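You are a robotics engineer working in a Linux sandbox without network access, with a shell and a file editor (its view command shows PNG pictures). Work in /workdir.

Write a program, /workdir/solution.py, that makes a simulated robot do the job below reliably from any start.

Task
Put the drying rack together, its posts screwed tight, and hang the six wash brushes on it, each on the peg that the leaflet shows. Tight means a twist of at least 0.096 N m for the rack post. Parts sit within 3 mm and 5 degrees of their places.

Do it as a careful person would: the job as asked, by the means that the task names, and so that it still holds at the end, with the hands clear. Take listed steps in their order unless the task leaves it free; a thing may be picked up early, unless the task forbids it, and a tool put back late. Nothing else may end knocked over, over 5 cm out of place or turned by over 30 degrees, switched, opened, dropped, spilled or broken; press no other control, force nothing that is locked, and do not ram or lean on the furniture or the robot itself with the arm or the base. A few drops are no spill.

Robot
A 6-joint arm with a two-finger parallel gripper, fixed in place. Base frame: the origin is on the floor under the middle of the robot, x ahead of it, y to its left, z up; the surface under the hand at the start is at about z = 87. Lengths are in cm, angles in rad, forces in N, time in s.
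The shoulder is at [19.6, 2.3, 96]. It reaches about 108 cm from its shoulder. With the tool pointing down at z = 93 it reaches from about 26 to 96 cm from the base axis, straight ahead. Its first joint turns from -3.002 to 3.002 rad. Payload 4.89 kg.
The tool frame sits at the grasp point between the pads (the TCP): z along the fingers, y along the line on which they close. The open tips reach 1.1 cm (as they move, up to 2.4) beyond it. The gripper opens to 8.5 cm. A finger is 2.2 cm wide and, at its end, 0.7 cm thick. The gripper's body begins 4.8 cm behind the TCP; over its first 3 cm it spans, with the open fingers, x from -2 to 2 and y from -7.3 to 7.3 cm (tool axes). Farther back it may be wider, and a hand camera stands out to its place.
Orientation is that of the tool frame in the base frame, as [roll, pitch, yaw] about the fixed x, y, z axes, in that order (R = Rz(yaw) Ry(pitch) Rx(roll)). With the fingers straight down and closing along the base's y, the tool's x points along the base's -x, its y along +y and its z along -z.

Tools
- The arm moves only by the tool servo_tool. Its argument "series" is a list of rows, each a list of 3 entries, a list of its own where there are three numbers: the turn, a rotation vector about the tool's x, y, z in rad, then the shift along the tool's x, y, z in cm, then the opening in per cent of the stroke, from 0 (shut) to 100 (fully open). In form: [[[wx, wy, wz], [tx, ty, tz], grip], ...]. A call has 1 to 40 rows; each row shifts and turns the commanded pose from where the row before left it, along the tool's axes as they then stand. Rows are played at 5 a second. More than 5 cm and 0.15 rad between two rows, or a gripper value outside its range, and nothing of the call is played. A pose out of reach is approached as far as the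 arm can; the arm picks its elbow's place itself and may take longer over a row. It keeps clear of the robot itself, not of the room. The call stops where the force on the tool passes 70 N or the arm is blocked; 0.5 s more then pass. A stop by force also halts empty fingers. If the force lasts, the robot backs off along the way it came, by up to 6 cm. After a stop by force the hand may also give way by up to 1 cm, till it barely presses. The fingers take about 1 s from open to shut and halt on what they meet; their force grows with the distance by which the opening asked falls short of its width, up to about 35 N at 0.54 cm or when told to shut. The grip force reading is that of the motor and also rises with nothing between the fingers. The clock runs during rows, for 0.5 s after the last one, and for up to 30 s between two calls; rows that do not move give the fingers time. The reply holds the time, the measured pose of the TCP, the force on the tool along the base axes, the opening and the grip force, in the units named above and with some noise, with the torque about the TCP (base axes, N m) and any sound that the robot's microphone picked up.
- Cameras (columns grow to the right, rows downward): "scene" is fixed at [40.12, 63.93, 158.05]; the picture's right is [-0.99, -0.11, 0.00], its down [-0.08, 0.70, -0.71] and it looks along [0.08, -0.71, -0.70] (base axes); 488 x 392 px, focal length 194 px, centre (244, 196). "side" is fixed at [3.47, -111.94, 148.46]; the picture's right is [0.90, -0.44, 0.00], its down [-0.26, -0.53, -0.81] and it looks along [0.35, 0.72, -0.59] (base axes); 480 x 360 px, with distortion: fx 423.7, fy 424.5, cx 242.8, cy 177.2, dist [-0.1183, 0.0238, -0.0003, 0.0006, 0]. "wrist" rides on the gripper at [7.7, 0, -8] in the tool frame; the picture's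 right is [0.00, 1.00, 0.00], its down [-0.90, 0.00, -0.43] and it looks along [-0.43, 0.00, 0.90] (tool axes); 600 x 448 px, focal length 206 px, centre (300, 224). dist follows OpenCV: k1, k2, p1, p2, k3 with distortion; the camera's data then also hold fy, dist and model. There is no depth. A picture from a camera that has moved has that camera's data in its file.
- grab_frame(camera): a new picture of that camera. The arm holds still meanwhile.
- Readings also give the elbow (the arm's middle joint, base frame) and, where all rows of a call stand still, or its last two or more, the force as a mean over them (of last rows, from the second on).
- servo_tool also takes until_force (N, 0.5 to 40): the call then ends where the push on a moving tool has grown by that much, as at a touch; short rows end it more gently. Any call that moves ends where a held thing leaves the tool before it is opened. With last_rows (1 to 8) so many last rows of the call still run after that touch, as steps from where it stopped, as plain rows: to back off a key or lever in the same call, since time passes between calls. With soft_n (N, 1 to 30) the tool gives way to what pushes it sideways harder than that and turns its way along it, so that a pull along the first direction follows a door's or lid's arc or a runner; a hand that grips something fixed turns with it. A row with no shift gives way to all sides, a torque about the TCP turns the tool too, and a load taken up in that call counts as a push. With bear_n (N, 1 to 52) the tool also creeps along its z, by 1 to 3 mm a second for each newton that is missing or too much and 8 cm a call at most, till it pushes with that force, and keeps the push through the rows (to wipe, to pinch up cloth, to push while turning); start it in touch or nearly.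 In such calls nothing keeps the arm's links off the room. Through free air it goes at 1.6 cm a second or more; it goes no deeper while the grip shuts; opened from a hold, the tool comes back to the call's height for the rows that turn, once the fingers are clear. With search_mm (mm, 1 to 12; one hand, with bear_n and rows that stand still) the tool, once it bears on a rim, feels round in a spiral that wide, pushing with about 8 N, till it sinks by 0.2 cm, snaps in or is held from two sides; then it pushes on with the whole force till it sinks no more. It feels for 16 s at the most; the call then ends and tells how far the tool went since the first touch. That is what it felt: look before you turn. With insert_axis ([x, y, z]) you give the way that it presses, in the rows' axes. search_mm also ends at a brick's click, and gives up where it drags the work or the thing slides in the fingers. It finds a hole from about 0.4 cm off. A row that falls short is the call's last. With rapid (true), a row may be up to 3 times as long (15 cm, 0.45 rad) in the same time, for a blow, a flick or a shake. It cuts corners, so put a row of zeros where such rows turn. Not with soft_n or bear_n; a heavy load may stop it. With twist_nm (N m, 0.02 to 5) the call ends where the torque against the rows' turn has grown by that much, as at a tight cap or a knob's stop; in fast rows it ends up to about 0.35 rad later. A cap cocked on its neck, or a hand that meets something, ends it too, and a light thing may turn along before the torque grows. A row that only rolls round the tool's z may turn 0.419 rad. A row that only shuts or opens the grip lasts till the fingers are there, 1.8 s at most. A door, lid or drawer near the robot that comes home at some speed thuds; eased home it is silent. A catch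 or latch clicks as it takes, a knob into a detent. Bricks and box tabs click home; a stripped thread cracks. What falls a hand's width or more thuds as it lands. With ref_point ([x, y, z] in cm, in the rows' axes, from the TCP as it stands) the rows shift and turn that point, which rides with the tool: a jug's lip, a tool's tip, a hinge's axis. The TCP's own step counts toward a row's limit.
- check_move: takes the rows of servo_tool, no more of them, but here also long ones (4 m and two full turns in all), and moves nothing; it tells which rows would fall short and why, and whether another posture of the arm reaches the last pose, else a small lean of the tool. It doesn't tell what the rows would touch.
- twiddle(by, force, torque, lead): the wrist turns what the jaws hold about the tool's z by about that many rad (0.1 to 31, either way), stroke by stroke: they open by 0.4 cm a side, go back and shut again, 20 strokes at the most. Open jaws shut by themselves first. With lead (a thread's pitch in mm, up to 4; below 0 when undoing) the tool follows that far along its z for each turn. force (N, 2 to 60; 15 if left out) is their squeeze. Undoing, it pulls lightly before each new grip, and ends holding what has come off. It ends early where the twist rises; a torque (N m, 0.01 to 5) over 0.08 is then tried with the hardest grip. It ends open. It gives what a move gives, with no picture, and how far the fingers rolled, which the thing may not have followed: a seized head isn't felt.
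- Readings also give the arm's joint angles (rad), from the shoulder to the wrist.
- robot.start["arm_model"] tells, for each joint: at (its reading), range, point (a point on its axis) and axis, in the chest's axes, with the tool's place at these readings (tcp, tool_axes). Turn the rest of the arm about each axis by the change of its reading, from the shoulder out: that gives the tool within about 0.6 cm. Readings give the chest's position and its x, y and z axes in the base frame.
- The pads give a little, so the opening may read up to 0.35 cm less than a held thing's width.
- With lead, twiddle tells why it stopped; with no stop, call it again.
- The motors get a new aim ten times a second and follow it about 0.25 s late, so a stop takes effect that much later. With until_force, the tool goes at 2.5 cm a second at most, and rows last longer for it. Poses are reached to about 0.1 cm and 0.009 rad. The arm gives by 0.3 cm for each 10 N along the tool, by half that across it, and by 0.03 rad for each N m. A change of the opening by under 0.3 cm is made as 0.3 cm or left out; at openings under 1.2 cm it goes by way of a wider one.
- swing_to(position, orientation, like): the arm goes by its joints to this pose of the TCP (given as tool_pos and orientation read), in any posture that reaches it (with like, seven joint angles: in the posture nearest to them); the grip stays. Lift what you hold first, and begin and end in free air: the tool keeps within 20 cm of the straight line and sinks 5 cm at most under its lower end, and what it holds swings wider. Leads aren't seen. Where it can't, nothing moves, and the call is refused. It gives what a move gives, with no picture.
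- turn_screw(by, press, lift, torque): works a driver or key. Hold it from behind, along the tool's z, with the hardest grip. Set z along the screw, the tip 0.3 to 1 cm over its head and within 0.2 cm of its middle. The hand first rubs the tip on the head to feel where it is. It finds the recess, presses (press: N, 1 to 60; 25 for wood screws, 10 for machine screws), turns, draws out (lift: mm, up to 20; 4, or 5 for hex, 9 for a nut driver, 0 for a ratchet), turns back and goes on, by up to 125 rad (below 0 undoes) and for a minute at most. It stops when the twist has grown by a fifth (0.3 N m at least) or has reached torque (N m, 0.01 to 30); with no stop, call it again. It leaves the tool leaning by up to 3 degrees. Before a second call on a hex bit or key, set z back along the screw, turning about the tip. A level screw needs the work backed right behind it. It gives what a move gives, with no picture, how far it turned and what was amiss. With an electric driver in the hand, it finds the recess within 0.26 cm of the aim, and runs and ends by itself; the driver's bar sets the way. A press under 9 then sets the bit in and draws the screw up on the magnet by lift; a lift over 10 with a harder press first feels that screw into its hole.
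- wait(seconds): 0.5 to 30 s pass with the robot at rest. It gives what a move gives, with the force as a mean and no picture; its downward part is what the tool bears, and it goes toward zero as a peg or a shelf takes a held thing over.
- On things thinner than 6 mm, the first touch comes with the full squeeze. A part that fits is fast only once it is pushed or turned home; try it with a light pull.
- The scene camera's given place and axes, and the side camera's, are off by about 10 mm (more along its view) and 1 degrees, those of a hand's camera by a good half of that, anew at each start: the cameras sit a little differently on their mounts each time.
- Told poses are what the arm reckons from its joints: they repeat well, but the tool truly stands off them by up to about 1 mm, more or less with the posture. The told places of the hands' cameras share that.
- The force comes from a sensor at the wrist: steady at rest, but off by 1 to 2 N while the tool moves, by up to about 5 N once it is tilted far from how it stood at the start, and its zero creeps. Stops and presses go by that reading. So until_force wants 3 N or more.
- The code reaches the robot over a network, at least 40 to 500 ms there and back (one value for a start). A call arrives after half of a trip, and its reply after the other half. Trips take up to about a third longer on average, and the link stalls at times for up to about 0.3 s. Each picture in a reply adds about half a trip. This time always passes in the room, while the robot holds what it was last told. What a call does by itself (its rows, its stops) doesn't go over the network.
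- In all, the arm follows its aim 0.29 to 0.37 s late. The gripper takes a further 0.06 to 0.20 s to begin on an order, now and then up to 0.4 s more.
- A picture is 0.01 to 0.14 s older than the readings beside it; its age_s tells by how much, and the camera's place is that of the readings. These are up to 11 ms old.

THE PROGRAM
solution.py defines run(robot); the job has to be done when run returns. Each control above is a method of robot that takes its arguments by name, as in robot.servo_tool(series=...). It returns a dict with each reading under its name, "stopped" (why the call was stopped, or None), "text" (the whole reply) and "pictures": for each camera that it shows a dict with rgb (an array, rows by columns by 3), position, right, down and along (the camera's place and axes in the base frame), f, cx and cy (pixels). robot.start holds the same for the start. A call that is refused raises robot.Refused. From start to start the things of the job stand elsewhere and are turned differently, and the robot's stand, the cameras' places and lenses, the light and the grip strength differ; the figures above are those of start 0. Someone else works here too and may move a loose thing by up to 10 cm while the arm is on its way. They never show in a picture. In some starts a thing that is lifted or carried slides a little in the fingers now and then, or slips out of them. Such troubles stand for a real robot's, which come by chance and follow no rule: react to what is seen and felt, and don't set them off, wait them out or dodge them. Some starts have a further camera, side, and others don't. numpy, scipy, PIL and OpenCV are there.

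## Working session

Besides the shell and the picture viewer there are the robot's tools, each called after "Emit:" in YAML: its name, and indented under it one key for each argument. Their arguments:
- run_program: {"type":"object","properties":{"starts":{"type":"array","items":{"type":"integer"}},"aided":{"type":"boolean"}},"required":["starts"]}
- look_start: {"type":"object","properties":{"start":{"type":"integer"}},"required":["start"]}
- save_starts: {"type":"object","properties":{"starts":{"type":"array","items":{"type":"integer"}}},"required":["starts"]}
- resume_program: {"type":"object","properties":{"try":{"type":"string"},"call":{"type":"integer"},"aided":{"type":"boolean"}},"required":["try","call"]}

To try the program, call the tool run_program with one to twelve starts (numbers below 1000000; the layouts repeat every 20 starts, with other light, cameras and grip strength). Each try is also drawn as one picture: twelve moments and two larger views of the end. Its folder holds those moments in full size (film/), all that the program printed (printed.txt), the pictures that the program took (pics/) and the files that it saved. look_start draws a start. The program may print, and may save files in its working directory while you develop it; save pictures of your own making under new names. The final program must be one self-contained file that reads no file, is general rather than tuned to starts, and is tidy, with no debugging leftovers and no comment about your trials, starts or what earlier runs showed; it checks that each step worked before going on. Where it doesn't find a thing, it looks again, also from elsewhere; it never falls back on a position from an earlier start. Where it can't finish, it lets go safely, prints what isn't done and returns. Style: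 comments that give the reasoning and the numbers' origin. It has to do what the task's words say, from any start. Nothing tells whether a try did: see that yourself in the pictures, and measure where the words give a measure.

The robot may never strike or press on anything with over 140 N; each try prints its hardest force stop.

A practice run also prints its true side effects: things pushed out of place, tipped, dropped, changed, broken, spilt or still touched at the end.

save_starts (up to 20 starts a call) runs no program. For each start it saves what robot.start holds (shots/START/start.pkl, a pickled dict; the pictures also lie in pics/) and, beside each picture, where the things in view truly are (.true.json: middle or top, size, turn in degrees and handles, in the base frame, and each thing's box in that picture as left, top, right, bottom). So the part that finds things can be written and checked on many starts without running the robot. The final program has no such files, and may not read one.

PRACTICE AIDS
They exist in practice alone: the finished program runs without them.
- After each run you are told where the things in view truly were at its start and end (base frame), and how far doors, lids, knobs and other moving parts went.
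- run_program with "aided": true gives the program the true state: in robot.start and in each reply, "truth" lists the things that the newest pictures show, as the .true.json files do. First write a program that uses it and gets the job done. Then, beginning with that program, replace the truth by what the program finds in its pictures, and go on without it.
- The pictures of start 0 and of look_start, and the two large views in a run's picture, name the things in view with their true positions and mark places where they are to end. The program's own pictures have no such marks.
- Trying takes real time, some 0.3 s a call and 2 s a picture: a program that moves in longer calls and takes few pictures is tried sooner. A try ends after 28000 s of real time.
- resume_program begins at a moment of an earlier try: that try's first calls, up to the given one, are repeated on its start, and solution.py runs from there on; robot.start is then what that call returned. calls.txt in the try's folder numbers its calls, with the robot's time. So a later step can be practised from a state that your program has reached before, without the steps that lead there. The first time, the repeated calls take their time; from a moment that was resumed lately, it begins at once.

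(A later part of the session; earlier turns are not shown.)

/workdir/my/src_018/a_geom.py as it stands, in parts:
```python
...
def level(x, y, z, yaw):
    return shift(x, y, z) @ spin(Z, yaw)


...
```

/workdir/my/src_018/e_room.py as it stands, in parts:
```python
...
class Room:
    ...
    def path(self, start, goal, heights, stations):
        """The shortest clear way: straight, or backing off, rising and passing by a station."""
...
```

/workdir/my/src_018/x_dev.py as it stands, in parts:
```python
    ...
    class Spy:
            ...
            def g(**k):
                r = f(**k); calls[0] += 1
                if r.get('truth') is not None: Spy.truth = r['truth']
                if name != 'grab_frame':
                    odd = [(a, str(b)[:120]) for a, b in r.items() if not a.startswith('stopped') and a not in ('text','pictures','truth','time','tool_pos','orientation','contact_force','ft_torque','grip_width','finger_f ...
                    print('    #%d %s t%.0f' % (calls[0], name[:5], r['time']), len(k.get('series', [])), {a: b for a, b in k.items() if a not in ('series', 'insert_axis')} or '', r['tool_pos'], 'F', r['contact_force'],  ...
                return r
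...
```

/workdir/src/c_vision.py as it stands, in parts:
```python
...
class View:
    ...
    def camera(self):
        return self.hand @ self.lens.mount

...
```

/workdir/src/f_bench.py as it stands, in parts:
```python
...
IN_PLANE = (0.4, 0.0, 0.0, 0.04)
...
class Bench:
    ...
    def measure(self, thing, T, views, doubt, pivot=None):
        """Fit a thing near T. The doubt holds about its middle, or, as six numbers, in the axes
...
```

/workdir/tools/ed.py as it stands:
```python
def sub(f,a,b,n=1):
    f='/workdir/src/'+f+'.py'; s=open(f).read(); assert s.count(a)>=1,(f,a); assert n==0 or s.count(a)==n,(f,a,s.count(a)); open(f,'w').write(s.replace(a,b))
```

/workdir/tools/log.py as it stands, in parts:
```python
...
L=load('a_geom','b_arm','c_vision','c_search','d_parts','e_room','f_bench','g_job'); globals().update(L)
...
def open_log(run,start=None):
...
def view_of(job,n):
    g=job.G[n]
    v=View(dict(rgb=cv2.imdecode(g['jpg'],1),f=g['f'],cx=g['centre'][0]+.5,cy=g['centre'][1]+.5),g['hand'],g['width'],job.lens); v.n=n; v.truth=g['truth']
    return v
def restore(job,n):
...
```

```bash
cd /workdir; cat src/d_parts.py src/x_dev.py; sed -n 1,110p src/c_vision.py; cat tools/t41.py tools/t42.py tools/ed.py tools/log.py
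```

```text
# ---------------------------------------------------------------------------------------------
# The parts. Sizes were measured in close pictures of them, in cm.
# ---------------------------------------------------------------------------------------------
WHITE = np.array([0.3, -0.15, 0.16])  # its tone, less that of the table


class Part:
    """What a kind of thing looks like, the boxes that it fills, and how it may be held.

    `paint` are points on its plain faces and `tint` is their tone less the table's. `rests` are
    the ways in which it lies on the table. `even` says that half a turn about z leaves it the
    same. `grain` is the step, in cm, of a search for it.
    """

    def __init__(self, name, edges, boxes, paint, tint, grips=(), rests=(np.eye(4),), even=False, grain=0.25):
        self.name, self.edges, self.boxes = name, Edges(edges), boxes
        self.paint, self.tint = np.array(paint, float), np.array(tint)
        self.grips, self.rests, self.even, self.grain = grips, rests, even, grain
        self.middle = (np.min(boxes, axis=(0, 1)) + np.max(boxes, axis=(0, 1))) / 2

    def likeness(self, tones):
        """Shade changes brightness by a half, and glare takes a tone a good part of the way to white."""
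        spread = np.r_[0.5, np.full(2, 0.07 + 0.25 * norm(self.tint[1:]))]
        tints = (self.tint, self.tint + 0.3 * (WHITE - self.tint))
        return np.exp(-0.5 * np.minimum(*((((tones - tint) / spread) ** 2).sum(-1) for tint in tints)))

    def astray(self, A, B):
        """How far the part at pose A is from filling its place at pose B."""
        return norm(apply(A, self.paint)[:, None] - apply(B, self.paint), axis=2).min(1).max()

    def blocks(self, T):
        return [block(low, high, T) for low, high in self.boxes]


class Grip:
    """The tool's pose T in a part's axes, with the widths that go with it.

    In `frame` the fingers close along y, lean about y and reach down to the point `low`. They
    come open by `opening` from `clear` cm away, and then are told the width `shut`.
    """

    def __init__(self, low, width, opening, lean=0.0, flip=0.0, shut=0.0, clear=5.0, frame=np.eye(4)):
        tips = shift(*low) @ shift(z=1.1 * abs(np.sin(lean)))
        self.T = frame @ tips @ spin(Y, lean) @ spin(Z, flip) @ DOWN @ shift(z=-tip_reach(width))
        self.width, self.opening, self.shut, self.clear = width, opening, shut, clear


FLIPS = (0.0, np.pi)  # the camera to one side or the other
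LEANS = (0.0, 0.35, -0.35)  # leaning gains 7 cm of reach
ROUND = np.radians([0, 30, -30, 60, -60, 90, -90, 120, -120, 150, -150, 180])

# Base: origin under its middle, x to the right as seen from the front, y toward the studs. It
# is wider than the gripper opens, so it is held by the wall between its recesses; once the
# dishes are in, their end walls are pinched with it.
BASE_TOP, STUD_TOP, RECESS_FLOOR = 2.0, 3.2, 1.3
STUDS = ((-7.6, 2.4), (7.6, 2.4))
RECESSES = ((-5.8, -1.7), (5.8, -1.7))
BASE = Part(
    "base",
    np.vstack([prism(oblong(24.4, 9.8, 0.62), 0.4, BASE_TOP, pitch=0.3)]  # it stands on feet
              + [outline(oblong(11.16, 4.14, 0, x, y)[::-1], BASE_TOP, side=0.8, pitch=0.3) for x, y in RECESSES]
              + [rod((x, y, BASE_TOP + 0.1), (x, y, STUD_TOP - 0.2), 0.22, pitch=0.1) for x, y in STUDS]),
    [((-12.2, -4.9, 0), (12.2, 4.9, BASE_TOP))] + [((x - 0.25, y - 0.25, BASE_TOP), (x + 0.25, y + 0.25, STUD_TOP)) for x, y in STUDS],
    box(np.linspace(-11, 11, 23), (1.0, 1.6, 3.2, 4.2, -4.3), (BASE_TOP,)), (-0.6, -0.17, 0.21),
    [Grip((-1.2, 0, RECESS_FLOOR + 0.13), 0.44, 2.5, flip=flip, clear=4.0, frame=spin(Z, np.pi / 2)) for flip in FLIPS],
    grain=0.4)
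FILLED_BASE_GRIPS = [Grip((-1.7, 0, RECESS_FLOOR + 0.5), 0.9, 2.8, lean, flip, clear=4.0, frame=spin(Z, np.pi / 2))
                     for lean in (0, 0.2, -0.2) for flip in FLIPS]

# Dish: origin under its middle, x along it. The tips stay above the recess's 0.7 cm deep wall.
DISH_TOP = 1.7
DISH = Part(
    "dish",
    np.vstack([outline(oblong(11.0, 4.0, 0.5), DISH_TOP, side=1.4), outline(oblong(10.9, 3.9, 0.5), 0.05, -1, side=1.4),
               outline(oblong(10.5, 3.5, 0.28)[::-1], DISH_TOP, side=1.4)]),
    [((-5.5, -2, 0), (5.5, 2, DISH_TOP))],
    box(np.linspace(-4.5, 4.5, 13), (-1, 0, 1), (1.0,)), (0.3, -0.16, 0.18),
    [Grip((x, 0, 0.9), 4.0, 5.4, lean, flip, shut=3.6) for x in (0, 2.5, -2.5) for lean in LEANS for flip in FLIPS],
    even=True, grain=0.2)

# Post: origin in the middle of its foot, z up to the brass pin. Standing, it is taken from above,
# as deep as its pin allows; lying, it is taken from the side, with the camera toward its foot.
POST_SHOULDER, POST_TOP = 16.8, 18.8
POST = Part(
    "post",
    np.vstack([rod((0, 0, 1.5), (0, 0, POST_SHOULDER - 0.2), 0.99),
               outline(circle(0, 0, 0.95), POST_SHOULDER, side=3, pitch=0.15),
               outline(circle(0, 0, 1.0), 1.4, 0, side=3, pitch=0.07),  # where the wood meets the brass foot
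               outline(circle(0, 0, 0.92), 0, -1, side=3, pitch=0.15),
               rod((0, 0, POST_SHOULDER + 0.2), (0, 0, POST_TOP - 0.4), 0.38, pitch=0.1),
               outline(circle(0, 0, 0.26), POST_TOP, side=1, pitch=0.1)]),
    [((-0.95, -0.95, 0), (0.95, 0.95, POST_SHOULDER)), ((-0.38, -0.38, POST_SHOULDER), (0.38, 0.38, POST_TOP))],
    box((0,), (0,), np.linspace(1, 16, 31)), (-0.2, 0.07, -0.15),
    [Grip((0, 0, POST_SHOULDER - 4.2), 2.0, 3.6, flip=flip, clear=7.2) for flip in ROUND]
    + [Grip((x, 0, -0.8), 2.0, 3.4, lean, np.pi, frame=spin(Y, -np.pi / 2)) for x in (12, 9, 15) for lean in (0.35, 0.6, 0.1)],
    [shift(z=1.0) @ spin(Y, np.pi / 2)])

# Holder: a slab with two pins, on which the posts stand at first.
HOLDER_TOP = 1.2
HOLDER = Part(
    "holder", prism(oblong(12.0, 5.6), 0, HOLDER_TOP),
    [((-6, -2.8, 0), (6, 2.8, HOLDER_TOP)), ((-3.5, -0.3, 0), (3.5, 0.3, 2.3))],
    box(np.linspace(-5.3, 5.3, 11), (-2, 2), (HOLDER_TOP,)), (-0.85, 0.155, -0.1), even=True, grain=0.3)

# Rail: origin under the middle of the bar, x along it, the pegs pointing to -y. A finger fits
# between two pegs.
RAIL_TOP, RAIL_HALF, PEG_HEIGHT, PEG_LENGTH = 1.6, 1.2, 0.8, 3.1
PEGS = [(k - 2.5) * 3.8 for k in range(6)]
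PEG = np.vstack([rod((0, 0, 0.3), (0, 0, 2.5), 0.19), rod((0, 0, 2.75), (0, 0, 3.07), 0.29, 0.12, pitch=0.1),
                 outline(circle(0, 0, 0.29), 2.73, side=0.5, pitch=0.12)])
RAIL = Part(
    "rail",
    np.vstack([prism(oblong(23.0, 2 * RAIL_HALF), 0.02, RAIL_TOP)]
              + [outline(circle(x, 0, 0.46), RAIL_TOP, pitch=0.1) for x, _ in STUDS]
              + [moved(shift(x, -RAIL_HALF, PEG_HEIGHT) @ spin(X, np.pi / 2), PEG) for x in PEGS]),
    [((-11.5, -RAIL_HALF, 0), (11.5, RAIL_HALF, RAIL_TOP))]
    + [((x - 0.2, -RAIL_HALF - PEG_LENGTH, 0.6), (x + 0.2, -RAIL_HALF, 1.0)) for x in PEGS],
    box(np.linspace(-6, 6, 13), (-0.6, 0, 0.6), (RAIL_TOP,)), (0.14, 0.01, -0.06),
    [Grip((x, 0, 0.28), 2.4, 4.0, lean, flip) for x in (0, 3.8, -3.8) for lean in (0, 0.25, -0.25) for flip in FLIPS])

# Brush: origin in the middle of its eye, x from the bristles to the eye, z through the flat side.
# At first the brushes lie across the two bars of a rest.
BRUSH_HALF, EYE_RADIUS, ON_REST = 0.33, 0.51, 1.55
REST_BARS = [((x - 0.5, -2.2, -ON_REST), (x + 0.5, 2.2, -0.35)) for x in (-1.15, -9.65)]


def brush(colour, width, length, tint):
    end, half = 0.94 - length, width / 2
    root, ferrule = end + 2.78, end + 4.62
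    flank = np.array([(ferrule, half - 0.03), (ferrule + 0.55, half - 0.03), (ferrule + 2.05, 0.63),
                      (-4.5, 0.685), (-2.05, 0.59), (-0.52, 0.72)])
    handle = np.vstack([flank * (1, -1), arc(0, 0, 0.87, -2.2, 2.2)[1:-1], flank[::-1]])
    bristles = [(root, half - 0.04), (end, half - 0.06), (end, 0.06 - half), (root, 0.04 - half)]
    edges = [prism(handle, -BRUSH_HALF, BRUSH_HALF, closed=False, pitch=0.15),
             prism(circle(0, 0, EYE_RADIUS)[::-1], -BRUSH_HALF, BRUSH_HALF, pitch=0.08),
             outline(bristles, 0.1, closed=False)]
    edges += [outline([(x, -half), (x, half)], 0.31, closed=False) for x in (root, ferrule)]
    boxes = [((ferrule + 1.3, -0.7, -BRUSH_HALF), (0.9, 0.7, BRUSH_HALF)),
             ((end, -half, -BRUSH_HALF), (ferrule + 1.3, half, BRUSH_HALF))]
    # The handle's belly is gripped with a lean: hanging it, the hand then points a little down,
    # which keeps the wrist off its straight, singular posture. On the table the tips go less deep.
    grips = [Grip((x, 0, low), 1.37, 2.7, lean) for x in (-4.5, -3.0) for low in (-0.88, -0.2) for lean in (0.35, 0.5, 0.2, 0.65)]
    grips += [Grip((x, 0, -0.2), 1.37, 2.7, lean, flip) for x in (-4.5, -2.2) for lean in (0, -0.35, 0.35) for flip in FLIPS]
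    return Part(colour + " brush", np.vstack(edges), boxes, box(np.linspace(ferrule + 0.5, -1, 20), (-0.25, 0.25), (0,)),
                tint, grips, [shift(z=BRUSH_HALF)])


# In the order in which the leaflet shows them on the pegs, from left to right: widest first.
BRUSHES = [brush("red", 3.4, 15.1, (-0.75, 1.05, 0.02)), brush("yellow", 3.0, 14.7, (-0.42, 0.04, -1.4)),
           brush("green", 2.6, 14.3, (-0.6, -0.78, -0.26)), brush("blue", 2.2, 13.9, (-0.58, -0.67, 0.78)),
           brush("white", 1.8, 13.5, (0.3, -0.14, 0.14)), brush("black", 1.4, 13.1, (-1.15, -0.11, 0.16))]

# Seats in the base's axes.
DISH_SEATS = [shift(x, y, RECESS_FLOOR) for x, y in RECESSES]
POST_SEATS = [shift(x, y, BASE_TOP) for x, y in STUDS]
RAIL_SEAT = shift(0, STUDS[0][1], BASE_TOP + POST_SHOULDER)
# Seats in the rail's axes: eye up, flat side to the front, and half way along the peg, as in the
# leaflet. The brushes' weight tips the rail, which swings them back a little: hence the 0.05 cm.
BRUSH_SEATS = [pose((x, -RAIL_HALF - PEG_LENGTH / 2 - 0.05, PEG_HEIGHT), np.c_[Z, -X, -Y]) for x in PEGS]
EYE_PLAY = 0.3  # cm by which a brush's eye hangs below the middle of its peg


import pickle, time as _time
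np.set_printoptions(precision=3, suppress=True, linewidth=220)
LOG = []; NOTES = []
def _dev():
    global run
    calls = [0]
    class Spy:
        def __init__(self, robot):
            self._r = robot; self.start = robot.start; self.Refused = robot.Refused
        def __getattr__(self, name):
            f = getattr(self._r, name)
            def g(**k):
                r = f(**k); calls[0] += 1
                if r.get('truth') is not None: Spy.truth = r['truth']
                if name != 'grab_frame':
                    odd = [(a, str(b)[:120]) for a, b in r.items() if not a.startswith('stopped') and a not in ('text','pictures','truth','time','tool_pos','orientation','contact_force','ft_torque','grip_width','finger_force','joint angles','elbow','chest position','chest axes',"joints allow a turn about the tool's z of") and 'mean' not in a]
                    print('    #%d %s t%.0f' % (calls[0], name[:5], r['time']), len(k.get('series', [])), {a: b for a, b in k.items() if a not in ('series', 'insert_axis')} or '', r['tool_pos'], 'F', r['contact_force'], 'w', r['grip_width'], (r.get('stopped') or '')[:70], odd or '')
                return r
            return g
    Spy.truth = None
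    snap, measure, attempt, offset = Bench.snap, Bench.measure, Job.attempt, Job.offset
    def snap2(self):
        v = snap(self); v.n = len(LOG); v.truth = Spy.truth
        LOG.append(dict(call=calls[0], jpg=cv2.imencode('.png', v.rgb.astype(np.uint8))[1], f=v.f, centre=v.centre, hand=v.hand, width=v.width, truth=Spy.truth, mount=self.lens.mount, told=self.lens.told,
                        state=[(t.T, t.lost, t.seat) for t in self.things], desk=self.desk, fixtures=list(self.fixtures), held=self.things.index(self.held) if self.held else None, hold=self.hold,
                        grip=vars(self.grip) if self.grip else None, doubt_px=self.lens.doubt_px))
        print('    #%d view %d' % (calls[0], v.n))
        return v
    def measure2(self, thing, T, views, doubt, pivot=None):
        f = measure(self, thing, T, views, doubt, pivot)
        if not quiet[0]:
            print('      fit %s v%s s%.2f l%.2f n%d' % (thing.part.name, [v.n for v in views], f.support, f.likeness, f.count), 'step', step_between(T, f.T), 'mid', apply(f.T, thing.part.middle))
        return f
    quiet = [0]
    def hush(name):
        old = getattr(Bench, name)
        def new(self, *a, **k):
            quiet[0] += 1; t0 = _time.process_time()
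            try: r = old(self, *a, **k)
            finally: quiet[0] -= 1
            rs = r if isinstance(r, list) else [r]
            print('      %s %s cpu %.1f' % (name, a[0].part.name if name == 'spot' else '', _time.process_time() - t0), *['[%s s%.2f l%.2f n%d]' % (f.T[:3, 3].round(1), f.support, f.likeness, f.count) for f in rs[:3] if f.T is not None])
            return r
        setattr(Bench, name, new)
    hush('spot'); hush('sight_base')
    def attempt2(self, name, *step):
        print('==', name, '#%d' % calls[0], 'cpu %.0f' % _time.process_time())
        def spy(*a):
            try: step[0](*a)
            except Trouble as t: NOTES.append('#%d %s: %s' % (calls[0], name, t)); raise
        r = attempt(self, name, spy, *step[1:])
        if name.startswith('find'): print('   mount', step_between(self.lens.told, self.lens.mount), 'desk', self.desk[:3, 3], np.degrees(heading(self.desk)))
        return r
    def offset2(self, host, seat):
        o = offset(self, host, seat); print('      offset', o); return o
    Bench.snap, Bench.measure, Job.attempt, Job.offset = snap2, measure2, attempt2, offset2
    plain = run
    def run(robot):
        try: plain(Spy(robot))
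        finally:
            pickle.dump(LOG, open('log.pkl', 'wb')); print('.' * 1500); print('\n'.join(NOTES)); print('cpu %.0f' % _time.process_time())
_dev()


# ---------------------------------------------------------------------------------------------
# Seeing: the parts' edges are fitted to pictures of the wrist camera.
# ---------------------------------------------------------------------------------------------
def tone(rgb):
    """Brightness, redness and blueness as logarithms, so that light and cast only add to them."""
    logs = np.log(np.maximum(rgb, 0) + 8.0)
    return np.stack([logs.mean(-1), logs[..., 0] - logs[..., 1], logs[..., 2] - logs[..., 1]], -1)


class View:
    """One picture of the wrist camera, with where the hand was and how wide it stood."""

    def __init__(self, picture, hand, width, lens):
        rgb = np.asarray(picture["rgb"])
        self.f = float(picture["f"])
        self.centre = np.array([picture["cx"], picture["cy"]], float) - 0.5  # pixel middles
        if picture.get("dist") is not None:
            fy = picture.get("fy", self.f)
            given = np.array([[self.f, 0, self.centre[0]], [0, fy, self.centre[1]], [0, 0, 1]])
            square = np.array([[self.f, 0, self.centre[0]], [0, self.f, self.centre[1]], [0, 0, 1]])
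            rgb = cv2.undistort(rgb, given, np.asarray(picture["dist"], float), None, square)
        self.rgb = rgb.astype(np.float32)
        self.hand, self.width = hand, width
        self.lens, self.screens, self._masks = lens, [], {}
        tones = tone(self.rgb[::4, ::4]).reshape(-1, 3)
        # Light wood is about 1.2 times as red, and 0.7 times as blue, as it is green.
        wooden = (tones[:, 0] > np.log(70)) & (np.abs(tones[:, 1:] - (0.25, -0.38)) < (0.17, 0.2)).all(1)
        self.wood = np.median(tones[wooden] if wooden.mean() > 0.02 else tones, axis=0)

    @property
    def camera(self):
        return self.hand @ self.lens.mount

    def pixels(self, points):
        q = apply(inv(self.camera), points)
        return self.f * q[..., :2] / np.maximum(q[..., 2:], 0.3) + self.centre

    def sample(self, uv, image=None):
        uv = np.clip(uv, -1e4, 1e4).astype(np.float32)
        return cv2.remap(self.rgb if image is None else image, uv[..., 0], uv[..., 1],
                         cv2.INTER_LINEAR, borderMode=cv2.BORDER_CONSTANT)

    def free(self):
        """Where the picture shows the room and not the gripper or its own border."""
        key = (self.lens.mount.tobytes(), self.lens.doubt_px)
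        if key not in self._masks:
            mask = np.zeros(self.rgb.shape[:2], np.uint8)
            for corners in gripper_blocks(self.width):
                uv = np.clip(self.pixels(apply(self.hand, corners)), -4000, 4000)
                cv2.fillConvexPoly(mask, cv2.convexHull(np.round(uv).astype(np.int32)), 1)
            grow = 2 * self.lens.doubt_px + 1
            mask = cv2.dilate(mask, np.ones((grow, grow), np.uint8))
            mask[:3] = mask[-3:] = mask[:, :3] = mask[:, -3:] = 1
            self._masks.clear()
            self._masks[key] = 1 - mask
        return self._masks[key]

    def behind(self, blocks):
        """The same view, in which these boxes hide what lies behind them."""
        view = copy.copy(self)
        view.screens = blocks
        return view

    def shows(self, points):
        shown = (apply(inv(self.camera), points)[..., 2] > 1.0) & (self.colours(points, self.free()) > 0)
        if self.screens:
            into = inv(np.array([middle for middle, _ in self.screens]))
            # A point right beside a box's outline would be drawn onto that outline.
            half = np.array([half for _, half in self.screens])[:, None] + 0.12
            eye = (into @ self.camera[:, 3])[:, None, :3]
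            ray = (points - self.camera[:3, 3]) @ into[:, :3, :3].transpose(0, 2, 1) + 1e-9
            cuts = np.array([(-half - eye) / ray, (half - eye) / ray])
            enter, leave = cuts.min(0).max(-1), cuts.max(0).min(-1)
            shown &= ~((enter < leave) & (enter < 1) & (leave > 0)).any(0)
        return shown

    def colours(self, points, image=None):
        uv = self.pixels(points)
        return self.sample(uv, image) if uv.ndim == 3 else self.sample(uv[None], image)[0]


class Lens:
    """The wrist camera's place on the hand: as told at first, then as calibrated."""

    def __init__(self, mount):
        self.told = self.mount = mount
        self.doubt_px = 22  # 1 cm at the fingers' distance, until the camera is calibrated


def told_camera(picture):
    axes = np.array([picture["right"], picture["down"], picture["along"]], float).T
    return pose(picture["position"], Rotation.from_matrix(axes).as_matrix())


def box(xs, ys, zs):
    return np.array(list(itertools.product(xs, ys, zs)), float)


def tip_reach(width):
    """How far the finger tips stand beyond the TCP: they swing on 5.7 cm links."""
    return -3.25 + np.sqrt(5.65 ** 2 - min(max(width / 2 - 0.6, -0.6), 3.7) ** 2)


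def gripper_blocks(width):
    """Convex blocks, in the tool's axes, that cover what the camera sees of the gripper."""
    half, tip = width / 2, tip_reach(width)
    blocks = [np.vstack([box((-1.9, 1.9), (-1.7, 1.7), (-5.2,)), box((-2.0, 2.6), (-3.2, 3.2), (-6.3,)),
                         box((-2.0, 3.7), (-3.7, 3.7), (-9.0,))])]
from log import *
import os
from scipy.ndimage import gaussian_gradient_magnitude as ggm
def blur(rgb):
    g=rgb.mean(2).astype(np.float32)
    a,b=ggm(g,0.8),ggm(g,2.0)
    ridge=(b==maximum_filter(b,(1,5)))|(b==maximum_filter(b,(5,1)))
    pick=ridge&(b>np.percentile(b[ridge],90))
    R=np.median(a[pick]/b[pick])
    return np.sqrt(max((4-R*R*.64)/(R*R-1),0))
def noise(rgb):
    g=rgb.astype(np.float32); d=g-cv2.blur(g,(3,3)); m=cv2.blur(g.mean(2),(5,5))
    return [1.48*np.median(np.abs(d[(m>lo)&(m<hi)])) for lo,hi in((10,50),(100,220))]
if __name__=='__main__':
  rows=[]
  for n in sorted(map(int,os.listdir('../shots'))):
    s=pickle.load(open('../shots/%d/start.pkl'%n,'rb')); p=s['pictures']['wrist']; rgb=p['rgb']
    v=View(p,np.eye(4),8.5,None)
    rows.append((blur(rgb),n,*noise(rgb),*v.wood,(rgb.min(2)>250).mean(),s['joint angles'][0],s['joint angles'][1],s['tool_pos'][2],p['f'],p.get('dist')))
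  for r in sorted(rows): print('%.2f %3d noise %.1f %.1f wood %.2f %.2f %.2f sat %.2f q %.2f %.2f z %.0f'%r[:11],*r[11:])
from log import *
from t41 import blur
def sharpen(rgb,s,t=0.3,eps=0.03):
    if s<=t: return rgb
    k=2*np.pi*np.fft.fftfreq(15); k2=k[:,None]**2+k**2
    H=np.exp(-(s*s-t*t)*k2/2); G=(1+eps)*H/(H*H+eps)
    ker=np.fft.fftshift(np.fft.ifft2(G).real).astype(np.float32)
    return np.clip(cv2.filter2D(rgb,-1,ker,borderType=cv2.BORDER_REPLICATE),0,255)
if __name__=='__main__':
  job=open_log('019_start24')
  print([round(blur(view_of(job,n).rgb),2) for n in range(0,88,4)])
  def test(n,ths,vs=None):
    for s,eps in((0,0),(.8,.03),(.95,.03),(1.1,.03),(.95,.01),(1.1,.01)):
        restore(job,n); V=[view_of(job,m) for m in vs or [n]]
        for v in V: v.rgb=sharpen(v.rgb,s,eps=eps)
        out=[]
        for th in ths:
            f=job.measure(th,th.T,V,IN_PLANE); out.append('%s %.2f %s'%(th.part.name[:4],f.score,step_between(th.T,f.T)[:2].round(2)))
        print(n,s,eps,*out)
  test(19,[job.base,*job.posts,job.dishes[0],job.rail,job.brushes[3]],[16,17,18])
  test(29,[job.rail]); test(54,[job.base]); test(60,[job.base])
  v=restore(job,54); a=show(job,v,[job.base,*job.posts,job.rail],k=2); v.rgb=sharpen(v.rgb,.95); b=show(job,v,[job.base,*job.posts,job.rail],k=2)
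  v=restore(job,29); c=show(job,v,[job.rail],k=2); v.rgb=sharpen(v.rgb,.95); d=show(job,v,[job.rail],k=2)
  tile([a,b,c,d],'/workdir/my/s.png',2000)
def sub(f,a,b,n=1):
    f='/workdir/src/'+f+'.py'; s=open(f).read(); assert s.count(a)>=1,(f,a); assert n==0 or s.count(a)==n,(f,a,s.count(a)); open(f,'w').write(s.replace(a,b))
from dev import *
L=load('a_geom','b_arm','c_vision','c_search','d_parts','e_room','f_bench','g_job'); globals().update(L)
class Fake:
    def __init__(s,start): s.start=start
def open_log(run,start=None):
    import re
    run=glob.glob('/workdir/runs/%s*'%run)[0]
    G=pickle.load(open(run+'/log.pkl','rb'))
    n=int(re.search(r'start(\d+)',run).group(1))%20
    job=Job(Fake(pickle.load(open('/workdir/shots/%d/start.pkl'%n,'rb'))))
    job.lens=Lens(G[0]['told']); job.G=G
    if int(run.split('/')[-1][:3])<=18:
        D=shift(z=-.05)
        for g in G:
            g['desk']=D@g['desk']; st=[]
            for k,(T,lost,seat) in enumerate(g['state']):
                if T is not None and seat is None and k!=g['held']: T=D@T
                if seat is not None: seat=shift(z=-.05 if k>=6 else .05)@seat
                st.append((T,lost,seat))
            g['state']=st
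    return job
def view_of(job,n):
    g=job.G[n]
    v=View(dict(rgb=cv2.imdecode(g['jpg'],1),f=g['f'],cx=g['centre'][0]+.5,cy=g['centre'][1]+.5),g['hand'],g['width'],job.lens); v.n=n; v.truth=g['truth']
    return v
def restore(job,n):
    g=job.G[n]
    job.lens.mount=g['mount']; job.lens.doubt_px=g['doubt_px']; job.desk=g['desk']; job.fixtures=list(g['fixtures'])
    for t,(T,lost,seat) in zip(job.things,g['state']): t.T,t.lost,t.seat=T,lost,seat
    job.held=job.things[g['held']] if g['held'] is not None else None; job.hold=g['hold']
    if g['grip']:
        job.grip=Grip((0,0,0),1,1); vars(job.grip).update(g['grip'])
    job.arm.T=g['hand'].copy(); job.arm.aim=g['hand'].copy(); job.arm.width=g['width']
    return view_of(job,n)
def show(job,v,things,**k):
    return draw(L,v.behind([]),[],**k) if not things else _show(job,v,things,**k)
def _show(job,view,things,k=3,pad=20,label=None,gamma=1,crop=True):
    im=cv2.resize(np.clip(255*(view.rgb[:,:,::-1]/255)**gamma,0,255).astype(np.uint8),None,fx=k,fy=k,interpolation=cv2.INTER_CUBIC); allp=[]
    for th in things:
        th,T=th if isinstance(th,tuple) else (th,th.T)
        v=view.behind(job.blocks(th,*[o for o in job.things if o.lost]))
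        t=Trace(th.part.edges,T,v,3)
        if not t.count: continue
        o,s=t.nearest(0.7); allp.append(t.uv)
        for p,oo,ss in zip(t.uv,o,s):
            cv2.circle(im,tuple(np.rint(((p+0.5)*k-0.5)*8).astype(int)),7,(0,255,0) if abs(oo)<0.6 and ss>0.3 else (255,0,255),-1,cv2.LINE_AA,3)
    if crop and allp:
        p=np.vstack(allp); a=np.maximum(p.min(0)-pad,0).astype(int)*k; b=(p.max(0)+pad).astype(int)*k
        im=im[a[1]:b[1],a[0]:b[0]].copy()
    cv2.putText(im,label or 'v%d'%view.n,(5,18),0,.55,(0,255,255),2)
    return im
```

```bash
cd /workdir; sed -n 110,380p src/c_vision.py; cat tools/dry.py
```

```text
                         box((-2.0, 3.7), (-3.7, 3.7), (-9.0,))])]
    for side in (1, -1):
        flip = np.array([1, side, 1])
        pad = box((-1.1, 1.1), (half, half + 0.75), (tip - 3.8, tip))
        back = np.vstack([box((-0.8, 0.8), (half + 0.5, half + 1.25), (tip - 0.8,)),
                          box((-1.3, 1.3), (half + 0.3, half + 2.2), (tip - 3.8,))])
        knuckle = box((-1.5, 1.5), (half + 0.1, half + 3.0), (tip - 5.2, tip - 3.7))
        links = np.vstack([box((-1.9, 1.9), (half + 0.1, half + 3.0), (tip - 4.9,)),
                           box((-1.9, 1.9), (0.6, 7.0), (-8.5,))])
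        blocks += [block * flip for block in (pad, back, knuckle, links)]
    return blocks


class Edges:
    """Points along a part's edges, in its own axes.

    Each has its place, the edge's direction, and the outward normals of the two faces that meet
    there. The second normal is as long as its face is wide. A point with a radius lies on the
    axis of a round piece and stands for that piece's outline, whichever way it is seen.
    """

    def __init__(self, *tables):
        self.table = np.vstack(tables)
        self.place, self.way, self.top, self.side = (self.table[:, i:i + 3] for i in (0, 3, 6, 9))
        self.radius = self.table[:, 12]

    def where(self, keep):
        return Edges(self.table[keep])


def outline(corners, z, up=1, side=0.0, closed=True, pitch=0.2):
    """Edge points of a counter-clockwise outline on a face at height z that looks up or down."""
    corners = np.asarray(corners, float)
    if closed:
        corners = np.vstack([corners, corners[:1]])
    run = np.r_[0, np.cumsum(norm(np.diff(corners, axis=0), axis=1))]
    count = max(int(round(run[-1] / pitch)), 1)
    at = (np.arange(count) + 0.5) * run[-1] / count
    piece = np.searchsorted(run, at) - 1
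    way = unit(corners[piece + 1] - corners[piece])
    table = np.zeros((count, 13))
    table[:, :2] = corners[piece] + way * (at - run[piece])[:, None]
    table[:, 2], table[:, 3:5], table[:, 8] = z, way, up
    table[:, 9], table[:, 10] = way[:, 1] * side, -way[:, 0] * side
    return table


def prism(corners, low, high, **options):
    return np.vstack([outline(corners, high, 1, high - low, **options),
                      outline(corners, low, -1, high - low, **options)])


def rod(start, end, radius, end_radius=None, pitch=0.2):
    start, end = np.asarray(start, float), np.asarray(end, float)
    count = max(int(round(norm(end - start) / pitch)), 1)
    at = (np.arange(count) + 0.5) / count
    table = np.zeros((count, 13))
    table[:, :3] = start + at[:, None] * (end - start)
    table[:, 3:6] = unit(end - start)
    table[:, 12] = radius + at * ((radius if end_radius is None else end_radius) - radius)
    other = table.copy()
    other[:, 12] *= -1
    return np.vstack([table, other])


def moved(T, table):
    out = table.copy()
    out[:, :3] = apply(T, table[:, :3])
    for i in (3, 6, 9):
        out[:, i:i + 3] = table[:, i:i + 3] @ T[:3, :3].T
    return out


def arc(x, y, radius, start=0.0, end=2 * np.pi, count=24):
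    angles = np.linspace(start, end, count + 1)
    return np.c_[x + radius * np.cos(angles), y + radius * np.sin(angles)]


def circle(x, y, radius):
    return arc(x, y, radius)[:-1]


def oblong(length, width, radius=0.0, x=0.0, y=0.0):
    return np.vstack([arc(x + i * (length / 2 - radius), y + j * (width / 2 - radius), radius,
                          k * np.pi / 2, (k + 1) * np.pi / 2, 6 if radius else 0)
                      for k, (i, j) in enumerate(((1, 1), (-1, 1), (-1, -1), (1, -1)))])


PROFILE_STEP = 0.5  # pixels between samples across an edge


class Trace:
    """A part's visible edges as one view would show them, and the contrast found across them."""

    def __init__(self, edges, T, view, reach):
        eye = apply(inv(T), view.camera[:3, 3])
        sight = eye - edges.place
        distance = norm(sight, axis=1)
        across = np.cross(edges.way, unit(sight))
        slant = norm(across, axis=1)
        ratio = np.clip(edges.radius / np.maximum(distance * slant, 1e-6), -1, 1)
        toward = np.cross(unit(across), edges.way)
        points = edges.place + edges.radius[:, None] * (
            unit(across) * np.sqrt(1 - ratio ** 2)[:, None] + toward * ratio[:, None])
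        top_seen = (sight * edges.top).sum(1) > 0.1 * distance
        side_px = view.f * (sight * edges.side).sum(1) / distance ** 2
        # Two edges under 2 px apart blur into one, which lies on neither of them.
        crease = np.where(top_seen, (side_px < 0.4) | (side_px > 2.0), side_px > 2.0)
        seen = np.where(edges.radius != 0, slant > 0.25, crease & (slant > 0.1))
        self.seen = seen & view.shows(apply(T, points))
        self.count = int(self.seen.sum())
        if not self.count:
            return
        points, way = points[self.seen], edges.way[self.seen]
        self.uv = view.pixels(apply(T, points))
        along = unit(view.pixels(apply(T, points + 0.01 * way)) - self.uv)
        self.normal = np.c_[along[:, 1], -along[:, 0]]

        # Pixels across the edge for each step of the part, and for each step of the camera.
        to_camera = inv(view.camera) @ T
        q = apply(to_camera, points)
        slope = view.f / q[:, 2:] * np.c_[self.normal, -(self.normal * q[:, :2]).sum(1) / q[:, 2]]
        self.by_camera = -np.c_[slope, np.cross(q, slope)]
        slope = slope @ to_camera[:3, :3]
        self.by_part = np.c_[slope, np.cross(points, slope)]

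        self.half = int(np.ceil(reach / PROFILE_STEP)) + 2
        offsets = np.arange(-self.half, self.half + 1) * PROFILE_STEP
        line = self.uv[:, None] + offsets[None, :, None] * self.normal[:, None]
        colour = sum(view.sample(line + k * along[:, None]) for k in (-1, 0, 1)) / 3
        change = gaussian_filter1d(colour, 1.2, axis=1, order=1, mode="nearest") / PROFILE_STEP
        # Shadows change brightness alone, so a change of hue counts for more.
        grey = change.mean(2, keepdims=True)
        self.slope = norm(grey + 2.0 * (change - grey), axis=2) / np.sqrt(3)
        light = gaussian_filter1d(colour.mean(2), 5.0, axis=1, mode="nearest")
        contrast = self.slope / (light + 25.0)
        usable = view.sample(line, view.free()) > 0
        self.strength = usable * contrast ** 2 / (contrast ** 2 + 0.03 ** 2)
        self.peak = np.zeros_like(usable)
        self.peak[:, 1:-1] = ((self.slope[:, 1:-1] >= self.slope[:, :-2])
                              & (self.slope[:, 1:-1] > self.slope[:, 2:]))

    def nearest(self, spread):
        """For each point the offset in pixels of the likeliest edge, and that edge's strength."""
        offsets = np.arange(-self.half, self.half + 1) * PROFILE_STEP
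        merit = self.peak * self.strength * np.sqrt(self.slope) * np.exp(-0.5 * (offsets / spread) ** 2)
        best = np.clip(merit.argmax(1), 1, len(offsets) - 2)
        rows = np.arange(self.count)
        before, at, after = (self.slope[rows, best + k] for k in (-1, 0, 1))
        fine = np.clip(0.5 * (before - after) / np.minimum(before - 2 * at + after, -1e-6), -1, 1)
        return offsets[best] + fine * PROFILE_STEP, self.strength[rows, best] * self.peak[rows, best]

    def merit(self, steps, blur):
        """How much edge the points would lie on after each of these steps of the part."""
        ridge = maximum_filter1d(self.peak * self.strength, 1 + 2 * int(blur / PROFILE_STEP / 2), axis=1)
        ridge = gaussian_filter1d(ridge, max(blur / PROFILE_STEP / 2, 1.0), axis=1)
        index = np.rint(steps @ self.by_part.T / PROFILE_STEP).astype(int) + self.half
        return ridge[np.arange(self.count), np.clip(index, 0, 2 * self.half)].sum(1)


def traces(pairs, T, reach):
    found = (Trace(edges, T, view, reach) for edges, view in pairs)
    return [trace for trace in found if trace.count]


def weights(offset, strength, spread):
    return strength / (1 + (offset / (0.5 * spread)) ** 2) ** 2


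class Fit:
    """A part's pose, the share of its edges that is found there, and how many points were in view and found."""

    def __init__(self, T, support=0.0, count=0, hits=0.0):
        self.T, self.support, self.count, self.hits = T, support, count, hits
        self.sureness = np.zeros((6, 6))  # the inverse covariance of a step from T
        self.likeness = 1.0  # how well the colour agrees

    @property
    def score(self):
        return self.support * min(self.count / 60, 1)

    @property
    def good(self):
        """A thing is still there if its edges are: they score 0.6 to 0.9, and grain, shadows or
        other things under 0.45."""
        return self.score > 0.5

    @property
    def merit(self):
        """In a search the colour counts as well."""
        return self.score * min(self.likeness / 0.55, 1)


def fit(pairs, T, doubt):
    """Fit a part to pairs of edges and a view. `doubt` is how far off T may be, in each of its six freedoms."""
    doubt = np.asarray(doubt, float)
    start, random = T, np.random.default_rng(0)
    # A random search, narrowing round its best tries, gets past the neighbouring edges that
    # would trap a descent.
    for scale in (1.0, 0.3):
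        probe = traces(pairs, T, 1.0)
        if not probe:
            return Fit(start)
        swing = np.percentile(np.concatenate([norm(t.by_part * doubt, axis=1) for t in probe]), 80) * scale
        if swing < 0.5:
            break
        found, steps = traces(pairs, T, min(2 * swing + 2, 60)), np.zeros((1, 6))
        for width in (1.0, 0.4, 0.2, 0.1):
            tries = np.repeat(steps, 1200 // len(steps), axis=0)
            steps = np.vstack([steps, tries + random.uniform(-1, 1, tries.shape) * doubt * scale * width])
            steps = np.clip(steps, -1.2 * doubt * scale, 1.2 * doubt * scale)
            merit = sum(t.merit(steps, 0.25 * swing * width) for t in found)
            steps = steps[np.argsort(1.5 * ((steps / np.maximum(doubt, 1e-6)) ** 2).sum(1) - merit)[:40]]
        T = T @ nudge(steps[0])
    for spread in (1.5, 1.0, 1.0, 0.7, 0.7):
        stiff = np.diag(1 / np.maximum(doubt, 1e-5) ** 2)
        normal, right = stiff.copy(), -stiff @ step_between(start, T)
        for trace in traces(pairs, T, 3.0):
            offset, strength = trace.nearest(spread)
            w = weights(offset, strength, spread) / 0.5 ** 2
            normal += trace.by_part.T @ (trace.by_part * w[:, None])
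            right += trace.by_part.T @ (w * offset)
        T = T @ nudge(np.linalg.solve(normal, right))
    found = rate(pairs, T)
    found.sureness = normal - stiff
    return found


def rate(pairs, T):
    """A long part that has moved along itself still matches its long edges. So the share of all
    edges that are found is averaged with that of the edges across the worst direction."""
    found = traces(pairs, T, 3.0)
    if not found:
        return Fit(T)
    offset, strength = (np.concatenate(column) for column in zip(*(trace.nearest(0.7) for trace in found)))
    hit = strength * np.exp(-0.5 * (offset / 0.6) ** 2)
    across, few = unit(np.vstack([trace.by_part[:, :3] for trace in found])), 4 * np.eye(3)
    worst = eigh(across.T * hit @ across + few * hit.mean(), across.T @ across + few)[0][0]
    return Fit(T, (hit.mean() + worst) / 2, len(hit), hit.sum())


def calibrate(lens, T, sightings, height_doubt=10.0):
    """Find the camera's true place on the hand from sightings, pairs of a view and a fit, of a
    thing that lies level near T. With the right mount they all tell of the same pose.

    Returns that pose and the number of sightings that agree with it.
    """
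    # The arm's own errors, 0.04 cm and 0.002 rad, bound what one view can tell.
    floor = np.diag(np.repeat([0.04, 0.002], 3) ** 2)
    seen = [(view.hand, inv(view.camera) @ found.T, np.linalg.cholesky(inv(inv(found.sureness + 1e-3 * np.eye(6)) + floor)).T)
            for view, found in sightings]

    def placed(p):
        return shift(*p[6:9]) @ T @ spin(Z, p[9])

    def misfit(p):
        mount = lens.mount @ nudge(p[:6])
        told = np.r_[step_between(lens.told, mount) / np.repeat([0.8, 0.012], 3), p[8] / height_doubt]
        return np.concatenate([told] + [root @ step_between(sighted, inv(hand @ mount) @ placed(p))
                                        for hand, sighted, root in seen])

    p = least_squares(misfit, np.zeros(10), x_scale="jac").x
    p = least_squares(misfit, p, x_scale="jac", loss="cauchy", f_scale=2.0).x
    agreeing = int((norm(misfit(p)[7:].reshape(-1, 6), axis=1) < 6).sum())
    lens.mount = lens.mount @ nudge(p[:6])
    return placed(p), agreeing
import os; os.environ['OMP_NUM_THREADS']=os.environ['OPENBLAS_NUM_THREADS']='1'
from dev import *
import time,io,contextlib
from layouts import layout
from data import true_poses
L=load('a_geom','b_arm','c_vision','c_search','d_parts','e_room','f_bench','g_job'); globals().update(L)
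class Refused(Exception): pass
class Rob:
    Refused=Refused
    def __init__(s,start):
        s.start=start; s.T=pose(start['tool_pos'],Rotation.from_euler('xyz',start['orientation']).as_matrix()); s.w=8.5; s.minw=0; s.rows=0; s.calls=0; s.poses=[]; s.chain=Chain(start); s.bad=[]
    def rep(s,**k):
        s.calls+=1
        return dict(tool_pos=s.T[:3,3].tolist(),orientation=Rotation.from_matrix(s.T[:3,:3]).as_euler('xyz').tolist(),contact_force=[0,0,0],grip_width=s.w,**k)
    def servo_tool(s,series,**k):
        for w,t,g in series:
            assert norm(w)<=.15 and norm(t)<=5,(w,t)
            s.T=s.T@nudge(np.r_[t,w]); s.w=max(g*.085,s.minw); s.rows+=1; s.poses.append((s.T,s.w,s.job.step))
            q=s.chain.joints(s.T)
            if q is None or q[2]<.2 or s.chain.spare(q)<.01: s.bad.append(s.job.step)
        return s.rep()
    def twiddle(s,**k): return s.rep(stopped='torque asked')
class V:
    wood=np.zeros(3)
    def __init__(s,hand,lens): s.camera=hand@lens.mount; s.hand=hand
class Dry(Job):
    step=''
    def snap(s):
        if s.lens is None: s.lens=Lens(inv(s.arm.T)@told_camera(s.robot.start['pictures']['wrist']))
        if s.held: s.held.T=s.arm.T@inv(s.hold)
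        s.nviews+=1
        return V(s.arm.T.copy(),s.lens)
    def measure(s,thing,T,views,doubt,pivot=None): return Fit(T,.8 if views else 0,300)
    def spot(s,thing,views,*a):
        Ts=[T for T in s.true.get(thing.part.name.split()[0],[]) if s.plausible(thing,T)]
        return [Fit(T,.8,300) for T in Ts]
    def find_desk(s):
        T=s.true['base'][0]; s.snap(); assert s.sweep(bearing(T[:3,3]-s.arm.chain.foot))
        s.set_desk(T if T[:3,1]@(T[:3,3]-s.true['rail'][0][:3,3])>0 else T@spin(Z,np.pi)); s.settle(s.base,T); n=s.nviews
        s.calibrate_camera(); s.notes.append('cal%d'%(s.nviews-n))
    def sight_base(s,*a): return Fit(s.base.T,.8,300)
    def sight_again(s,views,d): return [(v,Fit(s.base.T,.8,300)) for v in views]
    def touch_base(s):
        old=s.arm.feel; s.arm.feel=lambda goal,*a,**k: old(raised(goal,.8),*a,**k) or True
        try: return Job.touch_base(s)
        finally: del s.arm.feel
    def take(s,thing,berths,grips=None):
        Job.take(s,thing,berths,grips); k=(grips or thing.part.grips).index(s.grip)
        if k: s.notes.append('%s:g%d'%(thing.part.name[:4],k))
    def lower(s,seat,enough):
        s.arm.go(raised(s.arm.aim,-s.offset(s.base,seat)[2]+(.45 if s.held in s.posts else 0)))
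    def let_go(s):
        th=s.held; Job.let_go(s)
        if th.T[2,3]<s.table+.5 and th in s.brushes: th.T[2,3]=s.table+BRUSH_HALF
    def leave_base(s):
        T=s.base.T; Job.leave_base(s); s.notes.append('base->%s %.2f'%((inv(s.desk)@s.base.T)[:2,3].round(1),heading(inv(s.desk)@s.base.T)))
    def look(s,target,*a,**k):
        v=Job.look(s,target,*a,**k)
        if not v and s.step!='find the desk': s.notes.append('NOVIEW '+s.step)
        return v
    def attempt(s,name,*a):
        s.step=name; return Job.attempt(s,name,*a)
L['calibrate']=lambda lens,T,sightings,h=0:(T,len(sightings))
old_fingers=Arm.fingers
def fingers(s,width):
    f=sys._getframe(1); g=f.f_locals.get('grip')
    s.robot.minw=g.width if f.f_code.co_name=='take' and width==g.shut else 0
    return old_fingers(s,width)
Arm.fingers=fingers
def make(n):
    th,start=layout(n); r=Rob(start); job=r.job=Dry(r); job.true=true_poses(L,th); job.notes=[]; job.nviews=0; job.th=th
    return job
def one(n):
    job=make(n); r=job.robot; t=time.process_time(); out=io.StringIO()
    with contextlib.redirect_stdout(out): job.work()
    others=[]
    for x in job.th:
        c,sz=np.array(x['centre']),np.array(x.get('size',[0,0,0]))
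        if x['name']=='lid': others.append((x['name'],block((c[0]-4.4,c[1]-4.4,87),(c[0]+4.4,c[1]+4.4,105))))
        if x['name']=='dropper': others.append(('dropper',block(-sz/2,sz/2,level(*c,np.radians(x.get('yaw',0))))))
    worst=[]
    for name,b in others:
        g=[]
        for T,w,step in r.poses:
            room=Room(job.arm,[b],width=w); q=r.chain.joints(T)
            if q is not None: g.append((room.distances(np.vstack([np.c_[apply(T,room.hand[:,:3]),room.hand[:,3]],r.chain.spheres(T,q)]))[0],step))
        if min(g)[0]<2: worst.append('%s %.1f %s'%(name,*min(g)))
    lines=out.getvalue().strip().split('\n'); from collections import Counter
    return '%d rows %d cpu %.0f short %.1f %s bad %s near %s\n   %s'%(n,r.rows,time.process_time()-t,job.shortfall(job.base.T),' '.join(job.notes),set(r.bad) or '',worst or '','; '.join('%s x%d'%(a,b) for a,b in Counter(l for l in lines if 'is built' not in l).items()))
if __name__=='__main__':
    from multiprocessing import Pool
    ns=[int(a) for a in sys.argv[1:]] or range(20)
    with Pool(2) as p:
        for o in p.imap(one,ns): print(o.rstrip()[:900],flush=True)
```

```bash
cd /workdir/tools; cp -r ../src ../my/src_019; cat > /tmp/e1.py <<'EOF'
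import sys; sys.path.insert(0,'/workdir/tools')
from ed import sub
sub('c_vision','''class View:
    """One picture''','''def sharpened(rgb):
    """The picture with the lens's blur taken out, so that its edges score alike in any camera.

    Smoothed by s pixels, an edge that is blurred by b slopes as 1 / hypot(b, s). So two
    smoothings of the strongest edges tell b, and a Wiener filter undoes it.
    """
    fine, coarse = (gaussian_gradient_magnitude(rgb.mean(2), s) for s in (0.8, 2.0))
    ridge = (coarse == maximum_filter(coarse, (1, 5))) | (coarse == maximum_filter(coarse, (5, 1)))
    strong = ridge & (coarse >= np.percentile(coarse[ridge], 90))
    ratio = max(np.median(fine[strong] / (coarse[strong] + 1e-6)) ** 2, 1.1)
    blur_squared = np.clip((2.0 ** 2 - ratio * 0.8 ** 2) / (ratio - 1), 0, 1.2)
    waves = (2 * np.pi * np.fft.fftfreq(15)) ** 2
    passed = np.exp(-0.5 * blur_squared * (waves[:, None] + waves))
    kernel = np.fft.fftshift(np.fft.ifft2(1.015 * passed / (passed ** 2 + 0.015)).real)
    return np.clip(cv2.filter2D(rgb, -1, kernel, borderType=cv2.BORDER_REPLICATE), 0, 255)


class View:
    """One picture''')
sub('c_vision','self.rgb = rgb.astype(np.float32)','self.rgb = sharpened(rgb.astype(np.float32))')
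sub('a_geom','from scipy.ndimage import gaussian_filter1d, maximum_filter, maximum_filter1d','from scipy.ndimage import gaussian_filter1d, gaussian_gradient_magnitude, maximum_filter, maximum_filter1d')
sub('x_dev',"jpg=cv2.imencode('.png', v.rgb.astype(np.uint8))[1]","jpg=cv2.imencode('.png', Spy.raw)[1]")
sub('x_dev',"                if r.get('truth') is not None: Spy.truth = r['truth']\n","                if r.get('truth') is not None: Spy.truth = r['truth']\n                if name == 'grab_frame': Spy.raw = np.asarray(r['pictures']['wrist']['rgb']).astype(np.uint8)\n")
sub('x_dev',"if name.startswith('find'):","if name.startswith('find') and self.lens:")
EOF
python3 /tmp/e1.py; python3 t41.py | awk '{print $1,$2,$4,$5}' | paste - - - - - - | head -20; ls ../runs | tail -30
```

```text
0.00 5 1.2 4.3	0.00 14 2.1 4.6	0.00 125 2.0 3.1	0.00 224 1.8 3.0	0.00 227 0.8 3.1	0.00 238 1.3 2.1
0.05 210 1.2 3.0	0.15 228 1.3 2.5	0.19 18 1.5 3.3	0.22 65 1.8 4.1	0.23 231 1.0 1.5	0.26 221 1.2 3.3
0.26 216 1.8 2.8	0.27 9 0.8 1.6	0.29 222 1.2 2.8	0.32 235 1.5 2.0	0.33 207 0.8 2.5	0.36 0 1.2 2.0
0.37 223 1.8 2.6	0.39 218 0.8 1.2	0.39 19 1.6 2.6	0.40 12 0.7 1.5	0.40 10 0.7 1.8	0.40 220 1.8 2.8
0.41 215 1.6 3.6	0.42 1 1.2 1.5	0.42 211 0.7 2.3	0.43 6 1.0 1.6	0.46 15 0.8 1.8	0.46 209 0.8 1.5
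0.47 85 2.0 2.8	0.48 234 0.7 1.2	0.48 8 1.8 2.1	0.49 105 1.2 2.0	0.51 214 1.2 1.5	0.52 233 1.0 1.3
0.54 204 1.0 1.5	0.54 213 0.8 1.6	0.55 212 2.0 2.6	0.56 219 1.0 2.0	0.57 230 1.5 2.1	0.57 11 0.7 1.6
0.57 225 0.8 2.6	0.58 4 1.2 1.6	0.59 200 1.0 1.3	0.60 13 2.0 2.6	0.61 7 0.8 1.2	0.63 206 1.2 1.6
0.67 237 1.3 1.6	0.69 232 1.0 1.3	0.69 16 2.0 2.6	0.70 203 1.8 2.1	0.71 217 0.7 1.3	0.71 45 1.5 2.0
0.72 229 1.0 1.5	0.76 17 1.5 2.0	0.80 3 0.8 1.2	0.82 236 1.0 1.8	0.84 226 0.8 1.5	0.86 208 0.7 0.7
0.86 2 1.3 1.6	0.86 205 0.8 0.8	0.86 201 1.6 2.3	0.87 25 0.7 1.0	0.92 24 1.0 1.8	0.95 202 1.0 1.0
011_start2
011_start3
011_start5
011_start6
011_start9
012_start13
013_start18
014_start23
014_start25
014_start30
014_start35
014_start36
014_start37
015_start0
016_start0
017_start0
017_start16
017_start5
018_start14
018_start16
018_start17
018_start19
018_start4
018_start7
019_start0
019_start20
019_start24
019_start25
019_start4
019_start5
```

```bash
cd /workdir/tools; cat > t54.py <<'EOF'
from log import *
import time
sharp=L['sharpened']
rng=np.random.default_rng(0)
for run in ('019_start24','018_start16','018_start17','018_start7'):
    job=open_log(run)
    n=next(k for k,g in enumerate(job.G) if g['held'] is not None)-1
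    for mode in (0,1):
        L['sharpened']=sharp if mode else (lambda r:r)
        restore(job,n); t=time.time(); V=[view_of(job,m) for m in (n-3,n-2,n-1)]; t=time.time()-t
        true=[job.measure(th,th.T,V,IN_PLANE).score for th in job.things if th.T is not None]
        rng=np.random.default_rng(0); false=[]
        for k in range(24):
            th=[job.dishes[0],job.brushes[5],job.brushes[1],job.rail][k%4]
            T=job.desk@level(rng.uniform(-20,10),rng.uniform(-22,0),th.T[2,3]-job.table,rng.uniform(0,6.3))
            f=job.measure(th,T,V[:1],(1.0,0,0,.1)); false.append(f.score)
        print(run,mode,'%.2fs'%t,'true',np.round(true,2),'false',np.round(np.sort(false)[[12,-3,-2,-1]],2))
EOF
python3 t54.py
```

```text
019_start24 0 0.02s true [0.72 0.64 0.58 0.63 0.55 0.54 0.56 0.72 0.67 0.72 0.57 0.61 0.65] false [0.14 0.23 0.25 0.26]
019_start24 1 0.16s true [0.82 0.68 0.64 0.69 0.6  0.63 0.64 0.74 0.7  0.74 0.6  0.62 0.72] false [0.23 0.32 0.33 0.36]
018_start16 0 0.02s true [0.35 0.62 0.67 0.58 0.55 0.61 0.65 0.75 0.48 0.75 0.81 0.67 0.69] false [0.17 0.28 0.29 0.42]
018_start16 1 0.17s true [0.44 0.66 0.72 0.61 0.62 0.66 0.72 0.78 0.5  0.76 0.85 0.69 0.75] false [0.25 0.35 0.35 0.5 ]
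018_start17 0 0.02s true [0.72 0.62 0.57 0.65 0.57 0.5  0.6  0.73 0.72 0.73 0.75 0.67 0.63] false [0.15 0.3  0.39 0.42]
018_start17 1 0.16s true [0.78 0.66 0.64 0.74 0.54 0.55 0.66 0.74 0.74 0.77 0.79 0.7  0.69] false [0.21 0.46 0.47 0.49]
018_start7 0 0.02s true [0.8  0.63 0.61 0.73 0.59 0.55 0.67 0.73 0.61 0.72 0.58 0.63 0.7 ] false [0.15 0.25 0.33 0.38]
018_start7 1 0.16s true [0.84 0.68 0.65 0.82 0.69 0.62 0.71 0.74 0.63 0.73 0.6  0.63 0.73] false [0.2  0.29 0.39 0.47]
```

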